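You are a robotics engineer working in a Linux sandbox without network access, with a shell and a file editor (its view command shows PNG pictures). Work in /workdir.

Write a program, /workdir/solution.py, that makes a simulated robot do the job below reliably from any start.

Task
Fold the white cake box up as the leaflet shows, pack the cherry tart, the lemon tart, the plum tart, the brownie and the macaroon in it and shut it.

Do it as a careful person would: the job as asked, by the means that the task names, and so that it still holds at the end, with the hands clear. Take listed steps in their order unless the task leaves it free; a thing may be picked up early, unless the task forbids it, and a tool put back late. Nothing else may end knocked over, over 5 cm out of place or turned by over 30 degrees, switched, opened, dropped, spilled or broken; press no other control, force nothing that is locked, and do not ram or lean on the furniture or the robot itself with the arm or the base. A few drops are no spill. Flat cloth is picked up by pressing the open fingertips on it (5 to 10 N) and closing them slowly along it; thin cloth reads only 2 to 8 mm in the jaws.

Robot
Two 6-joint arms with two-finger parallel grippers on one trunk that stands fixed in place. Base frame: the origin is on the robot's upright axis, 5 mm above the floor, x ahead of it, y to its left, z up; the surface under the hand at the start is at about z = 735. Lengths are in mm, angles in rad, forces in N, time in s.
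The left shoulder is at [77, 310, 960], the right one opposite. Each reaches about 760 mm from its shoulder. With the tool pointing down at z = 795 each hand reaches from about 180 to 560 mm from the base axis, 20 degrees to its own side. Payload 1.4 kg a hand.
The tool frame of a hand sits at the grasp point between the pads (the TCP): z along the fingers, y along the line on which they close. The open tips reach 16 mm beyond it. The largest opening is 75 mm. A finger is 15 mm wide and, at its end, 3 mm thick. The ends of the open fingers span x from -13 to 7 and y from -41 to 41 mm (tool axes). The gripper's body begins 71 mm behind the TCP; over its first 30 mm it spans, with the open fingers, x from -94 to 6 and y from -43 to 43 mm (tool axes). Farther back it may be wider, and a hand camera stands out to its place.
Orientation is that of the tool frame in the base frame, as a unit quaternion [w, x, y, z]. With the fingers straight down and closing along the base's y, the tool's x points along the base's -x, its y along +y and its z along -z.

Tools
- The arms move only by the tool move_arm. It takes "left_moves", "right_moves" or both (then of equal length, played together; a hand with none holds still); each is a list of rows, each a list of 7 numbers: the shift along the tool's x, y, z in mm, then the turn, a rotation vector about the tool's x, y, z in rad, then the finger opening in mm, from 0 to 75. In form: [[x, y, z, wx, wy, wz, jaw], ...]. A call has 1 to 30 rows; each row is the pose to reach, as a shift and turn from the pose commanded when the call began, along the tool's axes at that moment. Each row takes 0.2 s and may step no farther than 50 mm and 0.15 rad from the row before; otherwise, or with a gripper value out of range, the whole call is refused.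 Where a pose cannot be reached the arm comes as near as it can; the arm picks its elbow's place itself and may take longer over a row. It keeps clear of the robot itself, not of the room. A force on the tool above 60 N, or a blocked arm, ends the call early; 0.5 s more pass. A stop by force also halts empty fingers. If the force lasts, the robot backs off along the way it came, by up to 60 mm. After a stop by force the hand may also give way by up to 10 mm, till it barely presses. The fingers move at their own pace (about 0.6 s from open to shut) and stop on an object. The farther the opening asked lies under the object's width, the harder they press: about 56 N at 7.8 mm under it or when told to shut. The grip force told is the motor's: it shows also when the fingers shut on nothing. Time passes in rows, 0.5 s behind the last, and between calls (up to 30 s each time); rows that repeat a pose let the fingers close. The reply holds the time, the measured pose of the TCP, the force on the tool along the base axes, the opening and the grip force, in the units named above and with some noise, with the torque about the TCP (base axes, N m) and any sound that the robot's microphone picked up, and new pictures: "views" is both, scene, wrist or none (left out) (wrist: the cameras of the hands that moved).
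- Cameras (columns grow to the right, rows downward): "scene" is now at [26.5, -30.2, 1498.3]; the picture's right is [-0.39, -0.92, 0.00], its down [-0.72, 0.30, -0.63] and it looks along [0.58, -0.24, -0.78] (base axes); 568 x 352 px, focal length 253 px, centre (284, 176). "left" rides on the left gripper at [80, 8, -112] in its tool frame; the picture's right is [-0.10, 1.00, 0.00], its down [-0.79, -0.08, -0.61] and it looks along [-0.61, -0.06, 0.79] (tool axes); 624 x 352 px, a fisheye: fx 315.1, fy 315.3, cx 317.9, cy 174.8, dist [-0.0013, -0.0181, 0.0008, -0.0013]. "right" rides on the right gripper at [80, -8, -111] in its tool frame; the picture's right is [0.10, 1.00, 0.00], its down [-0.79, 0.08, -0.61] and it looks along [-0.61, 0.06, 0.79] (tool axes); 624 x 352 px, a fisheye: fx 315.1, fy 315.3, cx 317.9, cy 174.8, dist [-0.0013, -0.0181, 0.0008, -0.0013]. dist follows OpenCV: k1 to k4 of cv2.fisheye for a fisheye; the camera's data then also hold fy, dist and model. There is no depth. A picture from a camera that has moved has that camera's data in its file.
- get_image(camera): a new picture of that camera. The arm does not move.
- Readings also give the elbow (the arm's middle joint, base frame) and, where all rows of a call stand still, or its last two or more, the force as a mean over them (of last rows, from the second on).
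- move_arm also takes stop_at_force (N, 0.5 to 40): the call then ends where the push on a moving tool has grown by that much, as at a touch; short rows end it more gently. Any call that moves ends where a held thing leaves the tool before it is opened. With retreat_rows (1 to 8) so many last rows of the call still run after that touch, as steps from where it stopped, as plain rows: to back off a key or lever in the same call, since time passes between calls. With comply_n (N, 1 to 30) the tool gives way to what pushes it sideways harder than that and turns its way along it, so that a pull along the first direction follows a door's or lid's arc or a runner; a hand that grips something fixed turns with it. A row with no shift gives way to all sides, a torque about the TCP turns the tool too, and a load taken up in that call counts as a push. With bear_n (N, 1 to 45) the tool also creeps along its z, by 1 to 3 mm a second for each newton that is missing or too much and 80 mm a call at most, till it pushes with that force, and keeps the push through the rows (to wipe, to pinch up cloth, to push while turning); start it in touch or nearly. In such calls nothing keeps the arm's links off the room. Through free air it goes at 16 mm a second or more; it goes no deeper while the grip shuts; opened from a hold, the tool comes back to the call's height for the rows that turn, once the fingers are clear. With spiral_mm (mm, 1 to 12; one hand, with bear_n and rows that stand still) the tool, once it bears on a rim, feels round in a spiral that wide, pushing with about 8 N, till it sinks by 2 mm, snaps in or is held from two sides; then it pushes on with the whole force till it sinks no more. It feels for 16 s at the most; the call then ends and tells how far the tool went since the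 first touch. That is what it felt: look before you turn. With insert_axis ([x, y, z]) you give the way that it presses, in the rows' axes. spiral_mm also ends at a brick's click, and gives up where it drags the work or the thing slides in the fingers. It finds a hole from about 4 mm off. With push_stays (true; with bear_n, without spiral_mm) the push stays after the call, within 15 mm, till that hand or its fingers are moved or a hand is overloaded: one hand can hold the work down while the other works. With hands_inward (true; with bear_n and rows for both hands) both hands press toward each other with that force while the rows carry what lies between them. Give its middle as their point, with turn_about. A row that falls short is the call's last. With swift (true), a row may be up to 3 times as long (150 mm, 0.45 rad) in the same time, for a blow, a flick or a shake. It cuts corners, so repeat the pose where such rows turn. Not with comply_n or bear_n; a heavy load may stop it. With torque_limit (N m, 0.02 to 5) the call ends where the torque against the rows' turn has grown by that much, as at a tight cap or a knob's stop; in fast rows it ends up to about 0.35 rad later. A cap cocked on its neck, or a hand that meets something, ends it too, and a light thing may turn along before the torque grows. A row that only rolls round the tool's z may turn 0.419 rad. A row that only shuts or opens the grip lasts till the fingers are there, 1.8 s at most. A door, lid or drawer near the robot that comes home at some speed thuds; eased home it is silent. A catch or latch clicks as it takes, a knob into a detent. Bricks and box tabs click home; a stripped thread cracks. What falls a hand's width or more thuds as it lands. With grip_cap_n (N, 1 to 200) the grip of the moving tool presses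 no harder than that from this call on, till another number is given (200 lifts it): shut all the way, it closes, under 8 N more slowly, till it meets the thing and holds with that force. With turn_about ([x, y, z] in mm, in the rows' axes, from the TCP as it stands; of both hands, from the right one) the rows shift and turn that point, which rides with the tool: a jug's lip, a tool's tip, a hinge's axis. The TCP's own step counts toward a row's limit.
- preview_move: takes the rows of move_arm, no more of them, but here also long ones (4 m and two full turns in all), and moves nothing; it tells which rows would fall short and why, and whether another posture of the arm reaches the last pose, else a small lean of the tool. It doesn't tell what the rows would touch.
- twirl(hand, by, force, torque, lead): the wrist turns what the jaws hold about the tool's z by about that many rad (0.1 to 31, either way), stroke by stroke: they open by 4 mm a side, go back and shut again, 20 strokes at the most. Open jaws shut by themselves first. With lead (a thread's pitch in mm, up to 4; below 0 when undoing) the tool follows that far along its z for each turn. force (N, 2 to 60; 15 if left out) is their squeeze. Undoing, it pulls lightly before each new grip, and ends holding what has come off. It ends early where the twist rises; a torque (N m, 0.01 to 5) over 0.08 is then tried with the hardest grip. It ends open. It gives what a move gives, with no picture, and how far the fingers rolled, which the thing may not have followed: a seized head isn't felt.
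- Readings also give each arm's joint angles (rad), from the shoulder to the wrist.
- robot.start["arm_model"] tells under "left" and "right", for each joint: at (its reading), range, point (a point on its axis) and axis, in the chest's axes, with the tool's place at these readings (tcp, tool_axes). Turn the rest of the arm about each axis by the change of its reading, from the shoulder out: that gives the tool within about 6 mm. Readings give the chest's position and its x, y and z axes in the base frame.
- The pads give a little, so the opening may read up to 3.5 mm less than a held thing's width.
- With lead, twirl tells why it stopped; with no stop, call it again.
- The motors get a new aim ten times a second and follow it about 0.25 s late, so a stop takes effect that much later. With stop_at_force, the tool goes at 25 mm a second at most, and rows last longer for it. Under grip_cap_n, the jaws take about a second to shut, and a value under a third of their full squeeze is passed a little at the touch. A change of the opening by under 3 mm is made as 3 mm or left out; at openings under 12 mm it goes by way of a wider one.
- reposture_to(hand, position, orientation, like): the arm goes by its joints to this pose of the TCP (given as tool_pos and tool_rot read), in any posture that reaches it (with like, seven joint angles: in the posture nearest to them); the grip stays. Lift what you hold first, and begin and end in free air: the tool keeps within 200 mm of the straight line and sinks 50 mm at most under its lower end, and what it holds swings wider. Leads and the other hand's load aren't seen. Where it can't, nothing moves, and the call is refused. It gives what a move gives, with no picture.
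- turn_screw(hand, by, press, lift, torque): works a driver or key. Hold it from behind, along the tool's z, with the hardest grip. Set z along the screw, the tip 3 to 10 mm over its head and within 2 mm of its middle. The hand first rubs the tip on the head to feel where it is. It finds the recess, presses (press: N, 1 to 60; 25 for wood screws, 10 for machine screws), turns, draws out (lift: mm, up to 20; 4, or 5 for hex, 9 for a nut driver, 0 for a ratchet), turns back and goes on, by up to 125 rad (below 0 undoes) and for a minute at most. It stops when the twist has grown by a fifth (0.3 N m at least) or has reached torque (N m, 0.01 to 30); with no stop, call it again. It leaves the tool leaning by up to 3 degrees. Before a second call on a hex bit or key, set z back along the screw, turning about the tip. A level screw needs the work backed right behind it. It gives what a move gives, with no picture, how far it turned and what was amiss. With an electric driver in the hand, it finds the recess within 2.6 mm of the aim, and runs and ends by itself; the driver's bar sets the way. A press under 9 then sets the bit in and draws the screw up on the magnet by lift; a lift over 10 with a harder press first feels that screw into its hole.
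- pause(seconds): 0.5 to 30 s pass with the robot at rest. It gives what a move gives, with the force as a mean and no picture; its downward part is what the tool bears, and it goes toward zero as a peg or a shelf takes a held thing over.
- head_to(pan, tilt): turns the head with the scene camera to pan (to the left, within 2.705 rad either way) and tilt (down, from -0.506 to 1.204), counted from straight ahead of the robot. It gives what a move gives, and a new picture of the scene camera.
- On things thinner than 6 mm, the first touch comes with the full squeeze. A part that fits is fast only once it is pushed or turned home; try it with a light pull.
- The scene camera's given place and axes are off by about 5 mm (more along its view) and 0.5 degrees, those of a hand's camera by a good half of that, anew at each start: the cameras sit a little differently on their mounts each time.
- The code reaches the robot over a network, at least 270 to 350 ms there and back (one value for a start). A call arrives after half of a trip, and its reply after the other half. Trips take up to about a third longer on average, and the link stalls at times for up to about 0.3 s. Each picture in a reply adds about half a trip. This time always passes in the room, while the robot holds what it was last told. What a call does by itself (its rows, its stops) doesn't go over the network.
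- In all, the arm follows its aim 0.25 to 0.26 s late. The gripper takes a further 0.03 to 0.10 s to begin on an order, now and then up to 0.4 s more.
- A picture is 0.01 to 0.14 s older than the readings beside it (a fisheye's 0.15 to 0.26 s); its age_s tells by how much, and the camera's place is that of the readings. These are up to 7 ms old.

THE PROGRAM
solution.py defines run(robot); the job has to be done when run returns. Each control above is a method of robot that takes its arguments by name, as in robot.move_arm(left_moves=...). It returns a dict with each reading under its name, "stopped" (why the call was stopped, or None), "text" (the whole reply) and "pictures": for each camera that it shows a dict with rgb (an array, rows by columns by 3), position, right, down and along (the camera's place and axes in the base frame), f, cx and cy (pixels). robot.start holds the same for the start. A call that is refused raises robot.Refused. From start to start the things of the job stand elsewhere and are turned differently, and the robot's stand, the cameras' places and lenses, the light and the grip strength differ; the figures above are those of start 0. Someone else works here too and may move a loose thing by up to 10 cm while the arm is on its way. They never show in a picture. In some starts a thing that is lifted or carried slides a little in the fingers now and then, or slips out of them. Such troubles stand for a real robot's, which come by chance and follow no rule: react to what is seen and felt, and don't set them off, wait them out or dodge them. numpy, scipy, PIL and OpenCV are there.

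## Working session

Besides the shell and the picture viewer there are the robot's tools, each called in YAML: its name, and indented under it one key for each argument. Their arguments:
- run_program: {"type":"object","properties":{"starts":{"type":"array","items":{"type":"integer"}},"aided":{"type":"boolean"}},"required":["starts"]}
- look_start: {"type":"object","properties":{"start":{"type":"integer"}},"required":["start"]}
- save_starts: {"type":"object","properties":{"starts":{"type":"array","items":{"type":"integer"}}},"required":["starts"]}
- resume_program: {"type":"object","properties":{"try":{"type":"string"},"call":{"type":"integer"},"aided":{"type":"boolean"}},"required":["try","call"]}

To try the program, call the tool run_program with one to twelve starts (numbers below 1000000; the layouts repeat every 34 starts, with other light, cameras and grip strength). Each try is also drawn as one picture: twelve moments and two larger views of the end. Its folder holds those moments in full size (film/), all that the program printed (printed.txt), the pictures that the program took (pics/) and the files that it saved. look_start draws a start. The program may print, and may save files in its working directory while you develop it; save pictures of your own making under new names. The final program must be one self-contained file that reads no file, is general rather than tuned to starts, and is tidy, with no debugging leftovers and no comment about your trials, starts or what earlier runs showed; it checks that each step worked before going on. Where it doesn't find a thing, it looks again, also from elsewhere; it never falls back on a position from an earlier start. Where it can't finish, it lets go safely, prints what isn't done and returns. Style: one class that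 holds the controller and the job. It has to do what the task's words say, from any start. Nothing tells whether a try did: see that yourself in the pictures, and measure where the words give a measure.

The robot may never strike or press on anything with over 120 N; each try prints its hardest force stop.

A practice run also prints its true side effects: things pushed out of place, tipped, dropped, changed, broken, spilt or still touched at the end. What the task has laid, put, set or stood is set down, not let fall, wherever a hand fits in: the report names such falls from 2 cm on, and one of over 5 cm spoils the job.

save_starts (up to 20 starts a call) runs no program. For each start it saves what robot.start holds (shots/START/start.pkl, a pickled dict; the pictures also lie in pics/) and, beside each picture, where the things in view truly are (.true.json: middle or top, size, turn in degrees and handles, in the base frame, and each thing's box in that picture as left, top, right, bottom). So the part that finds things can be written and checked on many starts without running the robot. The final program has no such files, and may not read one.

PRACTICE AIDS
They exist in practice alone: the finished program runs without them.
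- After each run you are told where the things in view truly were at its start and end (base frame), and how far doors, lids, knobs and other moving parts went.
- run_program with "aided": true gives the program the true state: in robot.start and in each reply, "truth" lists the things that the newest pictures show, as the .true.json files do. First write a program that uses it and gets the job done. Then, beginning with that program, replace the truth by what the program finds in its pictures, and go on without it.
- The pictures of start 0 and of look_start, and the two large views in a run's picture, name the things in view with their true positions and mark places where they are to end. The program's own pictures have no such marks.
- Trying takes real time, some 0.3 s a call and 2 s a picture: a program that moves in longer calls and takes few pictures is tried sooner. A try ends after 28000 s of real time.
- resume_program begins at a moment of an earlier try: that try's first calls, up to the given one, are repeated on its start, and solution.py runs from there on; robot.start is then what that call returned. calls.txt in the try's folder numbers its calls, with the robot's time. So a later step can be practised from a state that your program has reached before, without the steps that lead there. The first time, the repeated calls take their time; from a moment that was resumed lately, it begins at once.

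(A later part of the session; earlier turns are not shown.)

```bash
cd /workdir; cat dev/p5_plan.py dev/p8_job.py dev/dbg.py dev/fake.py dev/ov.py dev/logs.py
```

```text
    # ------------------------------------------------------------------ moving the box to where the arms reach

    @staticmethod
    def laid(places, points):
        """Points of the box frame, seen from above, for each place (x, y, yaw) of the box."""
        spots = (places[:, 0] + 1j * places[:, 1])[:, None] + np.exp(1j * places[:, 2:]) * (points[:, 0] + 1j * points[:, 1])
        return np.dstack([spots.real, spots.imag])

    def footing(self, places):
        """For places of the box: how far it keeps from other things, and how far its floor and all of it are on the table."""
        points = apply(inverse(self.box()), self.box_points())[:, :2]
        hull = points[ConvexHull(points).vertices]
        outline = cells(self.laid(places, finer([*hull, hull[0]], 6)))
        floor = cells(self.laid(places, np.array(PANELS['floor'][3])))
        return sample(self.free, outline).min(1), sample(self.table, floor).min(1), sample(self.table, outline).min(1)

    def slide_path(self, target):
        """Places along the shortest clear way for the box to the target; None if there is none."""
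        middle = apply(inverse(self.box()), self.box_points()).mean(0, keepdims=True)
        ends = np.array([self.x[PLACE], target])
        ends[:, :2] = self.laid(ends, middle)[:, 0]
        turn, paths = wrapped(target[2] - self.x[5]), []
        for by in [turn] + [turn - 2 * np.pi * np.sign(turn)] * int(abs(turn) > 2):
            ends[1, 2] = ends[0, 2] + by
            for dx, dy, share in product(range(-120, 121, 30), range(-120, 121, 30), (.5, .1, .9)):
                via = np.array([*ends[:, :2].mean(0) + [dx, dy], ends[0, 2] + by * share])
                paths.append(finer([ends[0], via, ends[1]], 6 + int(4 * abs(turn))))
        paths = np.array(sorted(paths, key=lambda path: np.linalg.norm(np.diff(path, axis=0) * [1, 1, 150], axis=1).sum()))
        places = paths.reshape(-1, 3)
        places[:, :2] = self.laid(places, -middle)[:, 0]
        free, floor, _ = (part.reshape(len(paths), -1) for part in self.footing(places))
        clear = (free.min(1) > min(free[0, 0] - 1, 12)) & (floor.min(1) > min(floor[0, 0] - 1, -60))
        return places.reshape(paths.shape)[clear.argmax()] if clear.any() else None

    def pinching(self, grip, place, height=18, jaw=0):
        """The jaws upright round a wall of the box, if that lay at the place."""
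        name, stance = grip
        x = self.x.copy()
        x[PLACE] = place
        return self.fingertip(self.box(x) @ inverse(self.box()) @ self.crease(name), stance,
                              (-3.4 if name == 'front' else 1, height), 0, jaw)

    def slide_grip(self, path):
        """The wall and stance by which the box gets farthest along a path, and that part of the path."""
        points, best = self.obstacles(box=False), (1, None)
        walls = [name for name in ('sideR', 'sideL', 'front') if self.angle(name) > 70]
        for stance, name in product(self.stances(('right', 'left'), (0, 35, -35), (0, 15, 28)), walls):
            if self.room(stance.hand, [self.pinching((name, stance), path[0], 70, 44)], points) > 3:
                count = 0
                while count < len(path) and self.room(
                        stance.hand, [self.pinching((name, stance), path[count], z) for z in (18, 70)], points) > 3:
                    count += 1
                best = max(best, (count, (name, stance)), key=lambda item: item[0])
                if count == len(path):
                    break
        return best[1], path[:best[0]]

    def slide(self, target):
        """Takes the box by a standing wall and slides it to a place, with new grips as they are needed."""
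        for _ in range(6):
            if np.linalg.norm(target[:2] - self.x[:2]) < 8 and abs(wrapped(target[2] - self.x[5])) < .05:
                return
            path = self.slide_path(target)
            grip, path = (None, None) if path is None else self.slide_grip(path)
            if grip is None:
                break
            hand, at = grip[1].hand, partial(self.pinching, grip)
            self.calibrate(hand)
            self.park(OTHER[hand])
            self.hover(hand, lambda: at(self.x[PLACE], 70, 44))
            if np.linalg.norm(path[0, :2] - self.x[:2]) > 10:
                continue
            here, there = self.x[PLACE], path[-1]
            self.move(**{hand: [at(here, 70, 44), at(here, 18, 44), at(here)]}, speed=80, hold=5, grip=25)
            if self.reading[hand + '_gripper_width'] > 14:
                raise Trouble('the jaws did not close on the wall')
            self.move(**{hand: [at(place) for place in path[1:]]}, speed=70, hold=2)
            self.x[PLACE] = there
            self.see(self.move(**{hand: [at(there, 18, 44)] * 3 + [at(there, 70, 44)]}, speed=80, hold=2, grip=200, views='both'))
        raise Trouble('the box cannot be slid to where the arms reach it')

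    def drag(self, step):
        """Draws the flat blank under a fingertip to the nearest place where the step has ample room."""
        shifts = np.array(sorted(product(range(-120, 121, 15), range(-120, 121, 15), [0]), key=np.linalg.norm))[1:]
        places = self.x[PLACE] + shifts
        free, floor, _ = self.footing(places + 10 * unit(shifts))
        shift = next((shift + 10 * unit(shift) for shift, place, clear in zip(shifts, places, np.minimum(free, floor))
                      if clear > 15 and self.prospects(place, [step]) > 1.4), None)
        if shift is None:
            raise Trouble('there is no place at which the arms reach the flat box')
        points = self.obstacles(box=False)

        def ways(option):
            hand, lean = option
            spot = self.box_points().mean(0) + (CARD / 2 + .1 * lean) * UP
            R, force = self.downward(hand, spot, lean=lean), -12 * UP

            def at(offset, push=0 * UP):
                return Way(pose(R, spot + offset - R @ TIP), 0., np.r_[push, np.cross(R @ TIP, push)])

            return [at(60 * UP), at(5 * UP), at(-UP)._replace(speed=30), at(0, force), at(0, force + 4 * unit(shift)),
                    at(shift, force + 4 * unit(shift)), at(shift, force), at(shift + 3 * UP), at(shift + 70 * UP)]

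        room, option = self.roomiest(product(('right', 'left'), (20, 35, 45)), lambda each: self.room(each[0], ways(each), points))
        if room < 0:
            raise Trouble('the flat box is out of reach')
        hand = option[0]
        self.calibrate(hand)
        self.hover(hand, lambda: ways(option)[0])
        reply = self.move(**{hand: ways(option)}, speed=60, hold=2, views='both')
        self.x[PLACE] += shift
        self.loosen(20, 8)
        self.see(reply)

    def prospects(self, place, steps):
        """For how many of the steps in a row there is room with the box at a place; the fraction tells how much."""
        saved, least, count = self.x, AMPLE, 0
        self.x = saved.copy()
        self.x[PLACE] = place
        for step in steps:
            room = step.plan()[0]
            if room < ENOUGH + 5:
                break
            least, count = min(least, room), count + 1
        self.x = saved
        return count and count + least / AMPLE / 2

    def best_place(self, steps):
        """A free place for the box at which the most steps can be done; None if the first can be done nowhere."""
        shifts = np.array(list(product(range(-75, 136, 15), range(-225, 126, 25), np.radians(range(-40, 41, 8)))))
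        places = WORKPLACE + shifts
        free, floor, whole = self.footing(places)
        cost = ((shifts / [30, 60, .22]) ** 2).sum(1) + np.clip(20 - whole, 0, 60) / 12
        places = places[[i for i in np.argsort(cost) if free[i] > 18 and floor[i] > 8]]
        best = (0, None)
        for place in [*places[:24], *places[24:300:8], *places[300::25]]:
            merit = self.prospects(place, steps)
            if merit > best[0] and self.slide_path(place) is not None:
                best = (merit, place)
            if best[0] > len(steps):
                break
        return best[1]

    def make_room(self, steps):
        """Moves the box if the first of the steps lacks room. Returns how the hands stand for that step."""
        room, choice = steps[0].plan()
        if room < ENOUGH:
            if max(self.angle('sideR'), self.angle('sideL')) < 70:
                self.drag(steps[0])
            elif (place := self.best_place(steps)) is not None:
                self.slide(place)
            room, choice = steps[0].plan()
        if room < 0:
            raise Trouble('the arms do not reach')
        return choice

    # ------------------------------------------------------------------ the job

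    def steps(self):
        def flap(what, name):
            return Step(what, partial(self.flap_stance, name), partial(self.fold_flap, name))

        def ear(what, name):
            return Step(f'fold the {what} ear in', partial(self.ear_stances, name), partial(self.fold_ear, name))

        sides = [flap('fold the right side up', 'sideR'), flap('fold the left side up', 'sideL')]
        return [*sorted(sides, key=lambda step: -step.plan()[0]),
                ear('right back', 'bearR'), ear('left back', 'bearL'), ear('right front', 'fearR'), ear('left front', 'fearL'),
                flap('crease the top of the front wall', 'top'), flap('fold the front wall up', 'front'),
                Step('roll the inner wall over', self.roll_stances, self.roll_over),
                Step('lock the tabs', self.lock_stances, self.lock),
                flap('fold the right wing in', 'wingR'), flap('fold the left wing in', 'wingL'),
                flap('fold the flap in', 'flap'), Step('fold the back wall up', self.raise_stances, self.raise_back)]

    def let_go(self):
        """Takes both hands off the work and parks them."""
        for hand in sorted(HANDS, key=lambda each: self.goal[each].push.any()):
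            try:
                self.lift_off(hand)
            except (Trouble, self.robot.Refused) as trouble:
                print(f'The {hand} hand could not be parked: {trouble}.')

    def work(self):
        steps = []
        try:
            self.survey()
            steps = self.steps()
            while steps:
                steps[0].do(self.make_room(steps))
                steps.pop(0)
        except Trouble as trouble:
            print(f'Stopped, since {trouble}. Not done: {", ".join(step.what for step in steps) or "everything"}.')
            raise
        self.let_go()
import pickle, time, sys, copy, traceback
np.set_printoptions(precision=1,suppress=True,linewidth=220)
TN={'right front ear':'fearR','left front ear':'fearL','right back ear':'bearR','left back ear':'bearL','right side':'sideR','left side':'sideL','front wall':'front','wall top':'top','inner wall':'inner','back wall':'back','lid':'lid','lid flap':'flap','right lid wing':'wingR','left lid wing':'wingL'}
def FAKE(s): return type(s.robot).__name__=='Fake'
def short(c):
    if isinstance(c,Stance): return f'{c.hand[0]}{c.flip:+d}/{c.along:.0f}/{c.pitch}'
    if callable(c): return c.__name__[:5]
    if isinstance(c,(tuple,list)): return '('+' '.join(map(short,c))+')'
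    return f'{c:.0f}' if isinstance(c,float) else str(c)
class Dev(CakeBoxPacker):
    def __init__(s,robot):
        s.log=[]; s.truth={}; s.tt={}; s.ncall=0; s.lines=[]; s.left=None
        super().__init__(robot)
        if 'STATE' in globals():
            import base64,zlib; st=pickle.loads(zlib.decompress(base64.b64decode(STATE))); s.__dict__.update(st); s.goal={h:Way(*g) for h,g in s.goal.items()}; s.reading.update(robot.start if not FAKE(s) else {})
        s.note(robot.start); s.log.append(('start',robot.start,None))
    def say(s,*a):
        s.lines.append(f'{s.ncall:3d} '+' '.join(map(str,a)))
    def state(s):
        d={k:copy.deepcopy(v) if k not in('table','free','scenery') else v for k,v in s.__dict__.items() if k not in('robot','log','rims','skin','hulls','goal','reading','lines')}
        d['goal']={h:tuple(g) for h,g in s.goal.items()}; d['reading']={k:v for k,v in s.reading.items() if k not in('pictures','truth','text')}; return d
    def note(s,r):
        for t in r.get('truth',[]):
            n=t['name'].replace('white cake box ',''); n=TN.get(n,n); s.truth[n]=t; s.tt[n]=s.ncall
    def call(s,name,**a):
        pre=s.state(); r=super().call(name,**a); s.ncall+=1; s.note(r)
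        stack=[f.name for f in traceback.extract_stack()[:-1] if f.name not in('move','call','travel','<lambda>')]
        s.log.append((name,r,dict(pre=pre,n=s.ncall,args=a,tag='/'.join(stack[-3:]))))
        for l in r['text'].split('\n'):
            if ('reach' in l or 'heard' in l) and not r['stopped']: s.say('!!',l[:150],stack[-1])
        if r['stopped']: s.say('!! stopped',r['stopped'],stack[-1])
        return r
    def errors(s):
        b=s.truth.get('white cake box'); out=''
        if s.tt.get('white cake box')==s.ncall:
            e=s.x[:3]+[0,0,1.5]-b['centre']; y=np.degrees(wrapped(s.x[5]-np.radians(b['yaw'])))
            if abs(e).max()>4.5 or abs(y)>1.5 or b['tilt']: out+=f" ERR box{e} {y:.1f} t{b['tilt']}"
        for n in NAMES[1:]:
            if s.tt.get(n)==s.ncall and abs(s.truth[n]['now']-s.angle(n))>(5 if n not in('top','inner') else 8): out+=f" ERR {n} {s.angle(n):.0f}/{s.truth[n]['now']:.0f}"
        return out
    def see(s,reply,*changed):
        if FAKE(s):
            if 'inner' not in changed and s.angle('inner')>70: s.clicks=2
            return np.ones((2,len(NAMES)))*30
        s.log[-1][2]['see']=(s.x.copy(),s.P.copy(),changed,dict(s.mount)); was=s.x[PLACE]
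        t=super().see(reply,*changed); d=s.x[PLACE]-was; d[2]=np.degrees(d[2]); e=s.errors(); q=t[0].sum()/t[1].sum()
        if changed or e or q<.72 or abs(d).max()>5: s.say('  see',f'{q:.2f}',*(f'{n}={s.angle(n):.0f}' for n in changed),f'moved {d}' if abs(d).max()>3 else '',e)
        return t
    def bend(s,name,st,target):
        r=super().bend(name,st,target); s.say(f"  bend {name} plan {r[0]:.0f} jaw {s.goal[st.hand].jaw:.0f} w {s.reading[st.hand+'_gripper_width']:.0f} g {s.reading[st.hand+'_grasp_force']}"); return r
    def find_fingertips(s,h,p):
        ok=super().find_fingertips(h,p); s.say('  tips',h,ok,s.mount[h]); return ok
    def make_room(s,steps):
        s.left=len(steps); t=time.process_time(); c=super().make_room(steps); s.say(steps[0].what.upper(),short(c),f'room {steps[0].plan()[0]:.0f} cpu {time.process_time()-t:.0f}'); return c
    def slide(s,target):
        s.say('SLIDE',s.x[PLACE]*[1,1,57.3],'->',target*[1,1,57.3]); super().slide(target)
    def drag(s,step):
        a=s.x[PLACE]; super().drag(step); s.say('DRAG',a*[1,1,57.3],'->',s.x[PLACE]*[1,1,57.3])
    def slide_grip(s,path):
        g,p=super().slide_grip(path); s.say('  grip',short(g),len(p),'of',len(path)); return g,p
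    def survey(s):
        if 'STATE' not in globals(): super().survey()
    def steps(s): return super().steps()[-(s.left or 99):]
    def overlay(s,name,pic,x=None,k=2):
        x=s.x if x is None else x; mask=s.hidden(name,pic)
        im=cv2.resize(pic['rgb'],None,fx=k,fy=k,interpolation=cv2.INTER_CUBIC)
        cs,_=cv2.findContours(cv2.resize(mask.astype(np.uint8),None,fx=k,fy=k),cv2.RETR_LIST,cv2.CHAIN_APPROX_NONE); cv2.drawContours(im,cs,-1,(0,0,255),1)
        idx,P,uv,n,w=s.view_of_rims(name,pic,mask,x)
        if len(idx):
            way,st=s.edges_near(s.whiteness(pic),mask,uv,n,3)
            for p,g in zip(uv,(st>.2)&(abs(way)<1.5)): cv2.circle(im,tuple(int(v) for v in (p+.5)*k),1,(0,255,0) if g else (255,0,0),-1)
        return im
    def save(s):
        open('notes.txt','w').write('\n'.join(s.lines)+'\n')
        if not FAKE(s): s.log.append(('end',{},dict(pre=s.state(),n=s.ncall+1))); pickle.dump(s.log,open('log.pkl','wb'))
def run(robot):
    s=getattr(robot,'Dev',Dev)(robot) if type(robot).__name__=='Fake' else Dev(robot)
    try: exp(s)
    except Exception as e: s.say('EXC',repr(e),[f'{f.name}:{f.lineno}' for f in traceback.extract_tb(e.__traceback__)][2:])
    s.say('END t',round(s.reading['t']),'cpu',round(time.process_time())); s.save(); return s
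"""kinematic stand-in for the robot, to catch slips in the code before a real try"""
import sys,pickle,copy; sys.path.insert(0,'/workdir'); sys.path.insert(0,'/workdir/dev')
import numpy as np, json, os
import solution as S
import glob
def scene_reply(n):
    f=f'/workdir/shots/{n%34}/parked.pkl'
    if not os.path.exists(f):
        for g in sorted(glob.glob('/workdir/runs/0[5-9]*/log.pkl')+glob.glob('/workdir/runs/[1-9]*/log.pkl')):
            if int(g.split('start')[1].split('/')[0])%34==n%34:
                r=[r for k,r,e in pickle.load(open(g,'rb')) if k=='head_to']
                if r: pickle.dump(r[0],open(f,'wb')); break
    return pickle.load(open(f,'rb'))
class FDev(S.Dev):
    def calibrate(s,h): pass
class Fake:
    Dev=FDev
    def head_to(s,**k): return {**s.rep(),'pictures':scene_reply(s.n)['pictures']}
    class Refused(Exception): pass
    fake=True
    def __init__(s,n):
        s.n=n; n%=34
        s.start=pickle.load(open(f'/workdir/shots/{n}/start.pkl','rb'))
        s.start['truth']=[t for c in('scene','left','right') for t in json.load(open(f'/workdir/shots/{n}/pics/000_{c}.true.json'))['things']]
        s.r={k:v for k,v in s.start.items() if k!='pictures'}; s.k=S.CakeBoxPacker(s); s.T={h:s.k.forward(h,s.k.aim[h])[0] for h in S.HANDS}; s.a=dict(s.k.aim); s.r['t']=0.
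        if hasattr(S,'STATE'):
            import base64,zlib; st=pickle.loads(zlib.decompress(base64.b64decode(S.STATE))); s.r=dict(st['reading'],text='',stopped=None); s.T={h:s.k.forward(h,st['aim'][h])[0] for h in S.HANDS}; s.a=dict(st['aim'])
    def rep(s): return {**s.r,'pictures':{}}
    def move_arm(s,views=None,**kw):
        for h in S.HANDS:
            rows=kw.get(h+'_moves')
            if not rows: continue
            assert len(rows)<=30; prev=np.eye(4); n=len(rows)
            for r in rows:
                M=S.pose(S.rotation(r[3:6]),r[:3]); g=S.gap(prev,M); prev=M
                assert np.linalg.norm(g[:3])<=50 and np.linalg.norm(g[3:])<=.15,g
                assert 0<=r[6]<=75
                S.SPAN+=[[-.06],[.06]]; q=s.k.solve(h,s.T[h]@M); S.SPAN-=[[-.06],[.06]]
                assert q is not None; s.a[h]=np.clip(s.a[h],q-S.JOINT_LAG,q+S.JOINT_LAG)
            s.T[h]=s.T[h]@M; s.r[h+'_joint angles']=np.insert(s.a[h],2,0).tolist(); s.r[h+'_tool_pos']=s.k.forward(h,s.a[h])[0][:3,3].tolist(); s.r[h+'_gripper_width']=r[6]
        s.r['t']+=n*.2+.9
        return s.rep()
    def __getattr__(s,n): return lambda **k: s.rep()
if __name__=='__main__':
    os.chdir('/tmp')
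    for a in sys.argv[1:]:
        f=Fake(int(a)); s=S.run(f); print('== start',a); print('\n'.join(l for l in s.lines if not any(w in l for w in os.environ.get('HIDE','  bend').split(','))))
"""ov.py cols scale run:cam:call ... : pictures with the filter's overlay (state after the call's look); cam in capitals: no overlay"""
import sys; sys.path.insert(0,'/workdir/dev')
from logs import *
import solution as S
class R: pass
def at(L,n,after=True):
    rb=R(); rb.start=L[0][1]; st=S.__dict__.pop('STATE',None); s=S.Dev(rb); by={e['n']:(r,e) for _,r,e in L if e}
    s.__dict__.update(copy.deepcopy(by[n+1][1]['pre'])); s.goal={h:S.Way(*g) for h,g in s.goal.items()}; r,e=by[n]
    if not after: s.x,s.P,_,s.mount=copy.deepcopy(e['see'])
    s.log=[('',r,{})]
    return s,r,e
if __name__=='__main__':
    ims=[];lab=[];C={}; k=float(sys.argv[2])
    for a in sys.argv[3:]:
        run,c,ns=a.split(':'); run=runs(run.replace('_','_start'))[0]; L=C.setdefault(run,None) or load(run); C[run]=L
        for n in map(int,ns.split(',')):
            s,r,e=at(L,n)
            for cc,p in r['pictures'].items():
                if cc[0] in c.lower():
                    im=s.overlay(cc,p) if cc[0] in c else cv2.resize(p['rgb'],None,fx=2,fy=2,interpolation=cv2.INTER_CUBIC)
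                    if cc=='scene':
                        u,v=(2*S.project(p,S.apply(S.inverse(s.camera(cc,p)),S.apply(s.box(),[0,30,0])))).astype(int); u=np.clip(u,240,896); v=np.clip(v,135,569); im=im[v-135:v+135,u-240:u+240]
                    ims.append(cv2.resize(im,(int(624*k),int(352*k)),interpolation=cv2.INTER_AREA)); lab.append(f'{run[9:]} {cc[0]}{n}')
    sheet(ims,int(sys.argv[1]),'/tmp/a.png',1,lab)
import sys,pickle,glob,copy; sys.path.insert(0,'/workdir'); sys.path.insert(0,'/workdir/dev')
import numpy as np, cv2
from PIL import Image
def load(run): return pickle.load(open(f'/workdir/runs/{run}/log.pkl','rb'))
def runs(pat): return sorted(p.split('/')[-2] for p in glob.glob(f'/workdir/runs/{pat}/log.pkl'))
def sheet(ims,cols,out='/tmp/a.png',k=1,labels=None):
    ims=[cv2.resize(np.ascontiguousarray(i if i.ndim==3 else np.dstack([i]*3)).astype(np.uint8),(int(ims[0].shape[1]*k),int(ims[0].shape[0]*k)),interpolation=cv2.INTER_AREA if k<=1 else cv2.INTER_CUBIC) for i in ims]
    for i,l in zip(ims,labels or []): cv2.putText(i,str(l),(3,14),0,.5,(255,255,0),1)
    while len(ims)%cols: ims.append(ims[0]*0)
    Image.fromarray(np.vstack([np.hstack(ims[i:i+cols]) for i in range(0,len(ims),cols)])).save(out)
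```

```bash
cd /workdir; cat dev/exp_shut.py dev/exp_pack.py; grep -n "def " dev/old/dbg.py
```

```text
def earways(s,name,st,end,tilt=0):
    su,sv=np.sign(PANELS[name][1]); side=PANELS[name][0]
    def at(inset,dv,out,z=12): return s.astride(s.crease(side,-su*sv*(83.2+dv)),st,inset,tilt,float(inset+out),z)
    P=np.array([(-16,36,28),(2,36,10),(20,30,10),(33,5,9),(28,-18,4),(end-1.5,-28,1.5)])
    fine=lambda P:np.linspace(P[:-1],P[1:],4,axis=1)[:,1:].reshape(-1,3)
    return at(*P[0],60),[at(*P[0])]+[at(*p) for p in fine(P)],[at(*p) for p in fine(np.array([P[-1],(30,-24,1),(52,-20,1)]))]+[at(52,-20,10),at(52,-20,10,60)]
def lift(s):
    Dev.quiet=True; sync(s); h='right'; go=partial(goh,s,h)
    for name,f in(('bearR',1),('bearL',-1)):
        st=Stance(h,f,0,20-10*f); above,sweep,away=earways(s,name,st,8); print(name,s.room(h,[above]+sweep[::4]+away[-1:],np.zeros((0,3))))
        r=s.travel(h,above.pose,above.jaw,hold=2,views='wrist'); sync(s,r); above,sweep,away=earways(s,name,st,8)
        go('half',*sweep[:10]); go('pinch',*sweep[10:],grip=10,hold=5); print('   w',s.reading['right_gripper_width'],s.tangles()); go('away',*away,grip=200); print('  ',s.tangles())
    sync(s)
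    p=partial(wingway,s,'wingR',1,35,a=86)
    s.travel(h,p(0,30,45).pose,30)
    go('pinch',p(0,30),p(0,0),hold=4,grip=40)
    for a,b in((0,58),): go('lift',*[p(b,0) for b in np.linspace(a,b,7)])
    print('clear',s.clearance(h,s.goal[h],np.zeros((0,3))))
    go('lower',*[p(b,0) for b in np.linspace(58,30,5)])
    go('open',p(30,24),p(30,24),p(30,24,50),grip=200,hold=2)
    sync(s); print('released',s.ncall)
def spiral(s):
    h='right'; go=partial(goh,s,h); s.loosen(back=(12,1),lid=(-2,1))
    st=Stance(h,-1,0,20); q=partial(pushway,s,st); b,l=s.angle('back'),s.angle('lid')
    for t in(-50,-60,-70): print(t,[round(s.ease(h,q(b,l,d,t))) for b,l,d in((10,0,190),(10,0,150),(45,30,150),(70,10,20),(90,0,-8))])
    s.travel(h,q(b,l,190,-60,off=28).pose,0)
    go('under',q(b,l,148,-60,off=18),q(b,l,148,-60))
    go('arc',*[q(*x,148,-60) for x in np.linspace([b,l],[50,22],6)])
    go('slide',*[q(*x,-60) for x in np.linspace([50,22,148],[68,8,10],6)])
    go('push',*[q(*x,-60) for x in np.linspace([68,8,10],[90,5,-6],6)],q(90,5,-6,-60,f=4))
    go('back',q(50,5,10,-60),q(40,5,120,-60,off=15))
ITEMS=(('cherry tart',46,(-30,36)),('lemon tart',46,(30,36)),('plum tart',46,(-55,-26)),('brownie',40,(0,-26)),('macaroon',42,(55,-26)))
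def grasp(p,heading,pitch,jaw):
    R=about(UP,heading)@about([0,1,0],pitch)@np.diag([1.,-1,-1]); return Way(pose(R,p)@pose(p=-TIP+[0,0,5]),float(jaw))
def pack(s):
    Dev.quiet=True; sync(s); h='left'
    w=s.goal[h]; s.move(left=[w._replace(push=w.push/5),Way(w.pose),Way(pose(p=[-20,40,90])@w.pose)],right=[pushway(s,Stance('right',-1,0,20),40,0,150,-60,30,off=40)],speed=100)
    for name,width,uv in ITEMS:
        t=s.truth[name]; p=np.array([*t['centre'][:2],t['foot_top_z'][0]+12]); hd=(t['yaw']-135)%90+135 if name=='brownie' else 180
        q=apply(s.box(),[*uv,3+12]); g=lambda p,z,hd,jaw: grasp(p+z*UP,hd,25,jaw)
        r=s.travel(h,g(p,60,hd,66).pose,66,hold=2,views='wrist')
        t=s.truth[name]; p[:2]=t['centre'][:2]; hd=(t['yaw']-135)%90+135 if name=='brownie' else 180
        r=s.move(left=[g(p,60,hd,66),g(p,30,hd,66)],speed=80,hold=1,views='wrist'); print('  low',s.truth[name]['centre']); p[:2]=s.truth[name]['centre'][:2]
        r=s.move(left=[g(p,30,hd,66),g(p,0,hd,66)],speed=80,hold=1); r=s.move(left=[g(p,0,hd,0)],hold=8,grip=2.5,views='wrist'); print(s.ncall,name,r['left_gripper_width'],r['left_grasp_force'],s.truth[name]['centre'],p)
        r=s.move(left=[g(p,48,hd,0),g(q,57,160,0)],speed=120,hold=1,views='wrist')
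        r=s.move(left=[g(q,8,160,0),g(q,-1,160,0)._replace(speed=25)],speed=80,hold=1,views='wrist'); print('   down',r['left_gripper_width'],s.truth[name]['centre'],q,r['left_ft_force'])
        r=s.move(left=[g(q,0,160,width+12)]*5+[g(q,70,160,width+12)],speed=100,hold=1,views='wrist'); print('   left',s.truth[name]['centre'],s.truth[name]['tilt'],s.tbox())
    print('packed',s.ncall)

def shut(s):
    sync(s); h='right'; go=partial(goh,s,h); gl=partial(goh,s,'left')
    if FAKE(s): s.loosen(back=(35,1),lid=(0,1))
    F=s.crease('front',0)
    tip=lambda sz,force=(0,0),lean=45: tipway(F,1,8,0,sz,lean,0,force)
    def g(tag,*w,**k): gl(tag,*w,**k); where(s,'left',F,'   ')
    r=s.travel('left',tip((-25,60)).pose,0,hold=2,views='wrist'); sync(s,r); F=s.crease('front',0)
    g('post',tip((-12,24)),tip((-2,24)),grip=200)
    B=s.crease('back',0); b,l=s.angle('back'),s.angle('lid')
    up=lambda p,lean=60,force=(0,0): tipway(B,-1,12,-1,(-p[0],p[1]),lean,75,force)
    low=lambda p,lean=60,force=(0,0): tipway(B,-1,12,1,(-p[0],p[1]),lean,75,force)
    go('touch',up(190*E(b-8)))
    go('arc',*[up(r*E(a)) for r,a in np.linspace((190,b-8),(170,62),6)],*[up(r*E(a)) for r,a in np.linspace((170,62),(80,90),6)])
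    go('over',low((18,8),force=(1.5,0)),low((2,5),force=(2,-1.5)),low((2,2),force=(2,-4))._replace(speed=30),low((2,2),force=(2,-18))); where(s,h,B,'back')
    g('seat',tip((3,24),(2.5,0)))
    g('look',tip((-10,26)),tip((-30,70)),tip((-20,125))); sync(s,s.reading); print('ready',s.ncall)
    if FAKE(s): s.loosen(back=(90,1),lid=(60,1))
    F=s.crease('front',0); phi=180-s.angle('back')-s.angle('lid'); f=s.angle('flap')
    def L(phi,f,r=20,off=0): return np.array([173+41*np.cos(np.radians(s.angle('back'))),42.5])+163*D(phi)+r*D(phi-f)+(1.5+off)*D(phi-f+90)
    g('touch',tip(L(phi,f,off=12)),tip(L(phi,f)))
    g('bend',tip(L(20,85),(2,-1.2)),tip((15,66),(3,-1.2)))
    g('down',tip((15,45),(3,-1.5)))
    go('roll',*[low((2,2),a,(2,-18)) for a in (55,50,45,41)])
    g('leave',tip((4,50)),tip((-5,60)),tip((0,90)))
    g('home',tip((30,90)),tip((30,45)),tip((30,43),(0,-4)))
    g('off',tip((30,46)),tip((-20,110)),hold=5)
    go('off',low((2,2),41),low((30,80),45),low((90,130),45),hold=10)
    s.call('pause',seconds=20); go('end',low((90,130),45))
def exp(s):
    Dev.quiet=True; shut(s)
ITEMS=(('cherry tart',46,(-30,36)),('lemon tart',46,(30,36)),('plum tart',46,(-55,-26)),('brownie',40,(0,-26)),('macaroon',42,(55,-26)))
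def grasp(p,heading,pitch,jaw):
    R=about(UP,heading)@about([0,1,0],pitch)@np.diag([1.,-1,-1]); return Way(pose(R,p)@pose(p=-TIP+[0,0,5]),float(jaw))
def exp(s):
    Dev.quiet=True; sync(s); h='left'
    w=s.goal[h]; s.move(left=[w._replace(push=w.push/5),Way(w.pose),Way(pose(p=[-20,40,90])@w.pose)],right=[pushway(s,Stance('right',-1,0,20),40,0,150,-60,30,off=40)],speed=100)
    for name,width,uv in ITEMS:
        t=s.truth[name]; p=np.array([*t['centre'][:2],t['foot_top_z'][0]+12]); hd=(t['yaw']-135)%90+135 if name=='brownie' else 180
        q=apply(s.box(),[*uv,3+12]); g=lambda p,z,hd,jaw: grasp(p+z*UP,hd,25,jaw)
        r=s.travel(h,g(p,60,hd,66).pose,66,hold=2,views='wrist')
        r=s.move(left=[g(p,0,hd,66)],speed=80,hold=1); r=s.move(left=[g(p,0,hd,0)],hold=6,grip=4,views='wrist'); print(s.ncall,name,r['left_gripper_width'],r['left_grasp_force'],s.truth[name]['centre'],p)
        r=s.move(left=[g(p,48,hd,0),g(q,57,160,0)],speed=120,hold=1,views='wrist')
        r=s.move(left=[g(q,8,160,0),g(q,-1,160,0)._replace(speed=25)],speed=80,hold=1,views='wrist'); print('   down',r['left_gripper_width'],s.truth[name]['centre'],q,r['left_ft_force'])
        r=s.move(left=[g(q,0,160,width+12)]*5+[g(q,70,160,width+12)],speed=100,hold=1,views='wrist'); print('   left',s.truth[name]['centre'],s.truth[name]['tilt'],s.tbox())
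    print('packed',s.ncall)
7:    def __init__(s,robot):
14:    def survey(s,r):
16:    def state(s):
19:    def note(s,r):
25:    def call(s,name,**a):
32:    def tangles(s,fresh=True):
34:    def tbox(s):
36:    def truth_init(s):
39:    def truth_angles(s,sd=1):
41:    def overlay(s,name,pic,x=None,k=2):
50:    def save(s):
52:    def inbox(s,h,tip=(0.5,0,16)):
54:    def say(s,tag,h,tip=(0.5,0,16)):
57:    def see(s,r,reaches=(24,16,10,6,4,3),only=None):
60:    def at(s,p,xdir,lean=(0,0),tip=(0.5,0,16)):
64:def run(robot):
71:def calib(s,h):
76:def FAKE(s): return type(s.robot).__name__=='Fake'
77:def panel(s,name,**ang):
81:def axes(s,heading,lean=(0,0)): return s.at((0,0,0),heading,lean)[:3,:3]
82:def against(R,point,normal,depth=14,force=0.):
86:def hold_way(s,uv,R,z=0,f=0): return against(R,apply(s.box(),[*uv,3+z]),UP,0,f)
87:def hold(s,h,uv,R,press=25):
92:def choose(s,name,target=120,hands=HANDS):
105:def angs(s,names=('front','top','inner','fearR','fearL','sideR','sideL')): return ' '.join(f"{n}={s.truth[n]['now']:.0f}" for n in names if n in s.truth)
106:def fold(s,name,target,want,st=None,tries=4):
112:def sync(s,r=None):
118:def tipway(C,flip,pitch,finger,sz,lean,jaw,force=(0,0)):
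124:def D(a): return np.array([-np.cos(np.radians(a)),np.sin(np.radians(a))])
125:def where(s,h,C,tag):
128:def E(a): return np.array([np.cos(np.radians(a)),np.sin(np.radians(a))])
129:def withx(s,fn,**ang):
134:def wingway(s,name,flip,pitch,b,jaw,up=0,d=55,l=0,a=80):
139:def shift(s,h,xy,yaw,flip,pitch=0):
147:def pushway(s,st,b,l,d,tilt,jaw=0,f=0,off=0):
151:def goh(s,h,tag,*ways,**k):
```

```bash
cd /workdir; python3 - <<'E'
import re
p='dev/p0_head.py'; s=open(p).read()
s=s.replace("""# How a hand presses on the box's middle line: where, and the heading in the box frame and the lean of its camera's side.
Hold = namedtuple('Hold', 'hand v heading pitch')""","""# How a hand presses on the card: where in the box frame, with what heading, and how far it leans to its camera's side.
Hold = namedtuple('Hold', 'hand u v heading pitch')""")
open(p,'w').write(s)
E
dev/mk.sh; time W=500 dev/fk.sh 1 3 5 12 14 15
```

```text
== 1:  4 DRAG [ 502.6 -192. 198.1] -> [ 462.6 -192. 198.1]; 11 SLIDE [ 462.6 -192. 198.1] -> [ 415. -175. 193.]; 11 grip (sideR r+1/0/0) 13 of 13;105 SLIDE [ 415. -175. 193.] -> [415. -75. 185.];105 grip (sideR r+1/0/0) 13 of 13;119 END t 523 cpu 41;
== 3:  37 SLIDE [ 355.2 -300.5 202.2] -> [ 415. -225. 185.]; 37 grip (sideR r+1/0/0) 15 of 15; 72 SLIDE [ 415. -225. 185.] -> [ 475. -275. 177.]; 72 grip (sideR r+1/0/0) 13 of 13; 96 SLIDE [ 475. -275. 177.] -> [ 415. -125. 177.]; 96 grip (sideR r+1/0/0) 13 of 13;126 END t 520 cpu 45;
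== 5:  27 SLIDE [ 430.9 -169.6 199.4] -> [ 415. -125. 185.]; 27 grip (sideR r+1/0/0) 15 of 15;117 END t 497 cpu 8;
== 12:  42 SLIDE [ 461.8 -117.6 158.6] -> [ 415. -100. 185.]; 42 grip (sideR r+1/0/0) 15 of 15;108 END t 461 cpu 7;
== 14:  47 SLIDE [ 393.3 -280.4 165.6] -> [ 370. -250. 177.]; 47 grip (sideR r+1/0/0) 13 of 13; 74 EXC Trouble('the arms do not reach') ['work:1449', 'make_room:1508', 'make_room:1414']; 74 END t 307 cpu 23;
== 15:  16 SLIDE [ 368.1 -170.9 144.8] -> [ 400. -175. 185.]; 16 grip (sideR r+1/0/0) 17 of 17;102 SLIDE [ 400. -175. 185.] -> [415. -75. 185.];102 grip (sideR r+1/0/0) 13 of 13;116 END t 490 cpu 53;
real	1m48.584s
user	2m56.706s
sys	0m0.482s
```

```bash
cd /workdir; cat /tmp/fk_14.txt; ls shots/14 shots/14/pics; sed -n 118,128p dev/old/dbg.py
```

```text
Stopped, since the arms do not reach. Not done: roll the inner wall over, lock the tabs, fold the right wing in, fold the left wing in, fold the flap in, fold the back wall up.
== start 14
  2 FOLD THE RIGHT SIDE UP r+1/25/-12 room 23 cpu 0
  9 FOLD THE LEFT SIDE UP r+1/50/-12 room 11 cpu 0
 17 FOLD THE RIGHT BACK EAR IN ((left -45 -115 -60 38) r+1/0/0) room 11 cpu 0
 28 FOLD THE LEFT BACK EAR IN ((left 0 -60 -60 38) r-1/0/30) room 21 cpu 1
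 38 FOLD THE RIGHT FRONT EAR IN ((right 0 60 90 38) l-1/0/30) room 17 cpu 0
 47 SLIDE [ 393.3 -280.4  165.6] -> [ 370. -250.  177.]
 47   grip (sideR r+1/0/0) 13 of 13
 51 FOLD THE LEFT FRONT EAR IN ((left 45 -162 -90 38) r+1/0/0) room 20 cpu 8
 62 CREASE THE TOP OF THE FRONT WALL r+1/0/0 room 38 cpu 0
 69 FOLD THE FRONT WALL UP r+1/0/0 room 60 cpu 0
 74 EXC Trouble('the arms do not reach') ['work:1449', 'make_room:1508', 'make_room:1414']
 74 END t 307 cpu 23
shots/14:
parked.pkl
pics
start.pkl

shots/14/pics:
000_left.json
000_left.png
000_left.true.json
000_right.json
000_right.png
000_right.true.json
000_scene.json
000_scene.png
000_scene.true.json
def tipway(C,flip,pitch,finger,sz,lean,jaw,force=(0,0)):
    """the end of the inner (-1) or outer (1) finger's pad at (s,z); force (s,z) exerted"""
    R=about([1,0,0],-lean)@about([0,1,0],-flip*pitch); p=np.array([0,-sz[0],sz[1]])
    M=C@pose(R,p+about([1,0,0],-lean)[:,2]*.1*abs(pitch))@pose(np.diag([-flip,flip,-1.]),[0,-finger*jaw/2,0])@pose(p=-TIP)
    F=C[:3,:3]@[0,-force[0],force[1]]
    return Way(M,float(jaw),np.r_[F,np.cross(apply(C,p)-M[:3,3],F)])
def D(a): return np.array([-np.cos(np.radians(a)),np.sin(np.radians(a))])
def where(s,h,C,tag):
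    w=s.reading[h+'_gripper_width']; M=inverse(C)@s.tool(h); a,b=sorted([apply(M,(0.5,k*w/2,16))[1:]*[-1,1] for k in(1,-1)],key=lambda p:p[0])
    print(f"{s.ncall} {tag}: out",a,'in',b,f"w {w:.1f} g {s.reading[h+'_grasp_force']:.1f} F",(C[:3,:3].T@s.reading[h+'_ft_force'])*[1,-1,1],*([s.tangles(),s.tbox()] if tag.strip() else []))
def E(a): return np.array([np.cos(np.radians(a)),np.sin(np.radians(a))])
```

```bash
cd /workdir; rm -f /tmp/*.png; cat > dev/tab.py <<'E'
"""tab.py N... : table maps for layouts (fake survey)"""
import sys; sys.path.insert(0,'/workdir/dev')
from logs import *
import fake, solution as S
ims=[]
for a in sys.argv[1:]:
    f=fake.Fake(int(a)); s=fake.FDev(f); s.survey()
    v=s.views(fake.scene_reply(int(a))['pictures'])[0]
    rgb,shown=s.from_above(v,S.GRID,s.x[2]); im=cv2.resize(rgb.astype(np.uint8),None,fx=2,fy=2,interpolation=cv2.INTER_CUBIC)
    for m,c in((s.table>0,(0,255,0)),(s.free>0,(255,0,0))):
        cs,_=cv2.findContours(cv2.resize(m.astype(np.uint8),None,fx=2,fy=2),cv2.RETR_LIST,cv2.CHAIN_APPROX_NONE); cv2.drawContours(im,cs,-1,c,1)
    ims.append(im[::-1,::-1][100:,:])
sheet(ims,2,labels=sys.argv[1:],k=.8)
E
python3 dev/tab.py 14 3
```

```text
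(no output)
```

View /tmp/a.png

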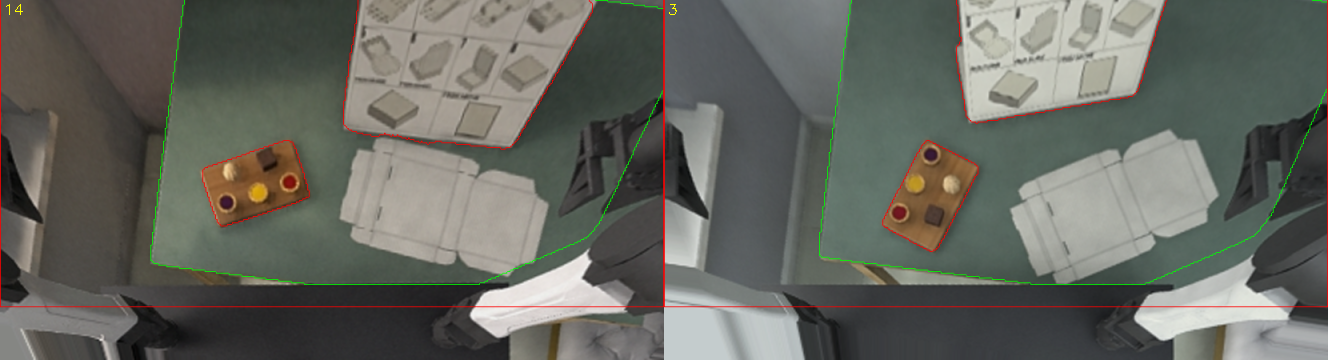

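```bash
cd /workdir; cat > /tmp/t1.py <<'E'
import sys; sys.path.insert(0,'/workdir/dev')
from logs import *
import fake, solution as S
from solution import *
f=fake.Fake(14); s=fake.FDev(f); s.survey()
s.loosen(sideR=(80,1),sideL=(80,1),bearR=(90,1),bearL=(90,1),fearR=(74,1),fearL=(74,1),top=(75,1),front=(40,1))
for yaw in (165,177,190,200):
  print('yaw',yaw)
  for x in (310,340,370,400):
    row=[]
    for y in (-300,-275,-250,-225,-200,-175,-150):
        s.x[PLACE]=x,y,np.radians(yaw); fr,fl,wh=(v[0] for v in s.footing(s.x[PLACE][None]))
        r=s.roll_stances()[0]; sc=s.scenery; s.scenery={}; r0=s.roll_stances()[0]; s.scenery={'board':sc['board']}; r1=s.roll_stances()[0]; s.scenery=sc
        row.append(f'{fr:4.0f}{fl:4.0f}:{max(r,-99):4.0f}{max(r1,-99):4.0f}{max(r0,-99):4.0f}')
    print(x,' |'.join(row))
E
python3 /tmp/t1.py
```

```text
yaw 165
310  -10  10:  -1  -1  -1 | -10  10:  -1  -1  -1 | -10  10:  -1  -1  -1 | -10  10:  -1  -1  -1 | -10  10:  -1  -1  -1 | -10  10:  -1  -1  -1 | -10  10:  -1  -1  -1
340   24  40:  -3  -3  -3 |  24  40:  -2  -2  -2 |  24  40:  -1  -1  -1 |  24  40:  -1  -1  -1 |  24  40:  -0  -0  -0 |  24  40:  -1  -1  -1 |  24  40:  -4  -4  -1
370   54  70:   4   4   4 |  54  70:   6   6   6 |  54  70:   6   6   6 |  54  70:   6   6   6 |  54  70:   6   6   6 |  51  70:  -1  -1   6 |  26  70:  -4  -4   6
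400   31 100:  13  16  16 |  35 100:  13  15  15 |  37 100:  13  14  14 |  39 100:  13  13  13 |  44 100:   6   6  13 |  43 100:  -1  -1  13 |  18 100:  -5  -5  12
yaw 177
310   44  25: -11 -11 -11 |  44  25: -16 -16 -16 |  44  25: -20 -20 -20 |  44  25: -22 -22 -22 |  44  25:  -2  -2  -2 |  44  25: -22 -22 -22 |  25  25: -22 -22 -22
340   74  55:  -2  -2  -2 |  74  55:  -2  -2  -2 |  74  55:  -1  -1  -1 |  74  55:  -1  -1  -1 |  74  55:  -1  -1  -1 |  49  55:  -4  -4  -4 |  24  55:  -5  -5  -5
370   44  85:  -8  -8  -8 |  45  85:  -2  -2  -2 |  47  85:  -1  -1  -1 |  48  85:  -1  -1  -1 |  52  85:  -1  -1  -1 |  47  85:  -1  -1  -1 |  22  85:  -0  -0  -1
400   14 115: -22 -22 -22 |  15 115:   6   6   6 |  17 115:   6   6   6 |  18 115:   6   6   6 |  22 115:   6   6   6 |  25 115:  -1  -1   6 |  21 115:  -4  -4   6
yaw 190
310   56  16: -30 -30 -30 |  52  16:  -2  -2  -2 |  52  16:  -7  -7  -7 |  54  16: -12 -12 -12 |  58  16: -12 -12 -12 |  38  16: -19 -19 -19 |  23  16: -21 -21 -21
340   26  46:  -2  -2  -2 |  22  46:  -2  -2  -2 |  22  46:  -2  -2  -2 |  24  46:  -2  -2  -2 |  28  46:  -2  -2  -2 |  30  46:  -2  -2  -2 |   5  46:  -3  -3  -3
370   -5  76: -25 -25 -25 | -10  76: -24 -24 -24 | -10  76:  -1  -1  -1 |  -8  76:  -1  -1  -1 |  -6  76:  -1  -1  -1 |   0  76:  -5  -5  -1 |   0  76:  -2  -2  -1
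400  -33 106:  -4  -4  -4 | -38 106:  -8  -8  -8 | -40 106:  -2  -2  -2 | -37 106:   0   0   0 | -36 106:   5   5   5 | -32 106:  -1  -1   8 | -29 106:  -3  -3   8
yaw 200
310   12   6:  -7  -7  -7 |  16   6:  -5  -5  -5 |  17   6:  -0  -0  -0 |  20   6:  -3  -3  -3 |  24   6:  -2  -2  -2 |  25   6:  -1  -1  -1 |  28   6:  -0  -0  -0
340  -19  36:  -1  -1  -1 | -18  36:  -6  -6  -6 | -14  36: -11 -11 -11 | -14  36: -15 -15 -15 | -10  36: -13 -13 -13 |  -6  36: -11 -11 -11 |  -6  36: -10 -10 -10
370  -44  66: -13 -13 -13 | -48  66: -18 -18 -18 | -44  66: -24 -24 -24 | -43  66:  -4  -4  -4 | -40  66:  -0  -0  -4 | -36  66:  -0  -0  -3 | -34  66:  -1  -1  -3
400  -68  96: -12 -12 -12 | -76  96: -11 -11 -11 | -74  96:  -9  -9  -9 | -73  96:  -2  -2  -2 | -70  96:  -2  -2  -1 | -66  96:  -2  -2  -1 | -64  96:  -1  -1  -1
```

```bash
cd /workdir; python3 - <<'E'
p='dev/p5_plan.py'; s=open(p).read()
old=s[s.index("        best = (0, None)\n        for place in [*places[:24]"):s.index("        return best[1]\n\n    def make_room")]
new='''        best, few = (0, None), [*places[:24], *places[24:300:8], *places[300::25]]
        for count, place in enumerate([*few, *places[24:]]):
            if best[0] > len(steps) or best[0] and count >= len(few):
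                break
            merit = self.prospects(place, steps)
            if merit > best[0] and self.slide_path(place) is not None:
                best = (merit, place)
'''
s=s.replace(old,new); open(p,'w').write(s)
p='dev/p3_survey.py'; s=open(p).read()
s=s.replace("""        if not found:
            raise Trouble(f'the {hand} camera does not show its fingertips clearly')
""","")
open(p,'w').write(s)
E
dev/mk.sh; time W=500 dev/fk.sh 14
```

```text
== 14:  47 SLIDE [ 393.3 -280.4 165.6] -> [ 370. -250. 177.]; 47 grip (sideR r+1/0/0) 13 of 13; 74 SLIDE [ 370. -250. 177.] -> [ 415. -225. 169.]; 74 grip (sideR r+1/0/0) 13 of 13; 89 SLIDE [ 415. -225. 169.] -> [ 370. -200. 185.]; 89 grip (sideR r+1/0/0) 15 of 15;102 SLIDE [ 370. -200. 185.] -> [ 385. -125. 177.];102 grip (sideR r+1/0/0) 13 of 13;133 END t 552 cpu 29;
real	0m30.771s
user	0m29.312s
sys	0m0.087s
```

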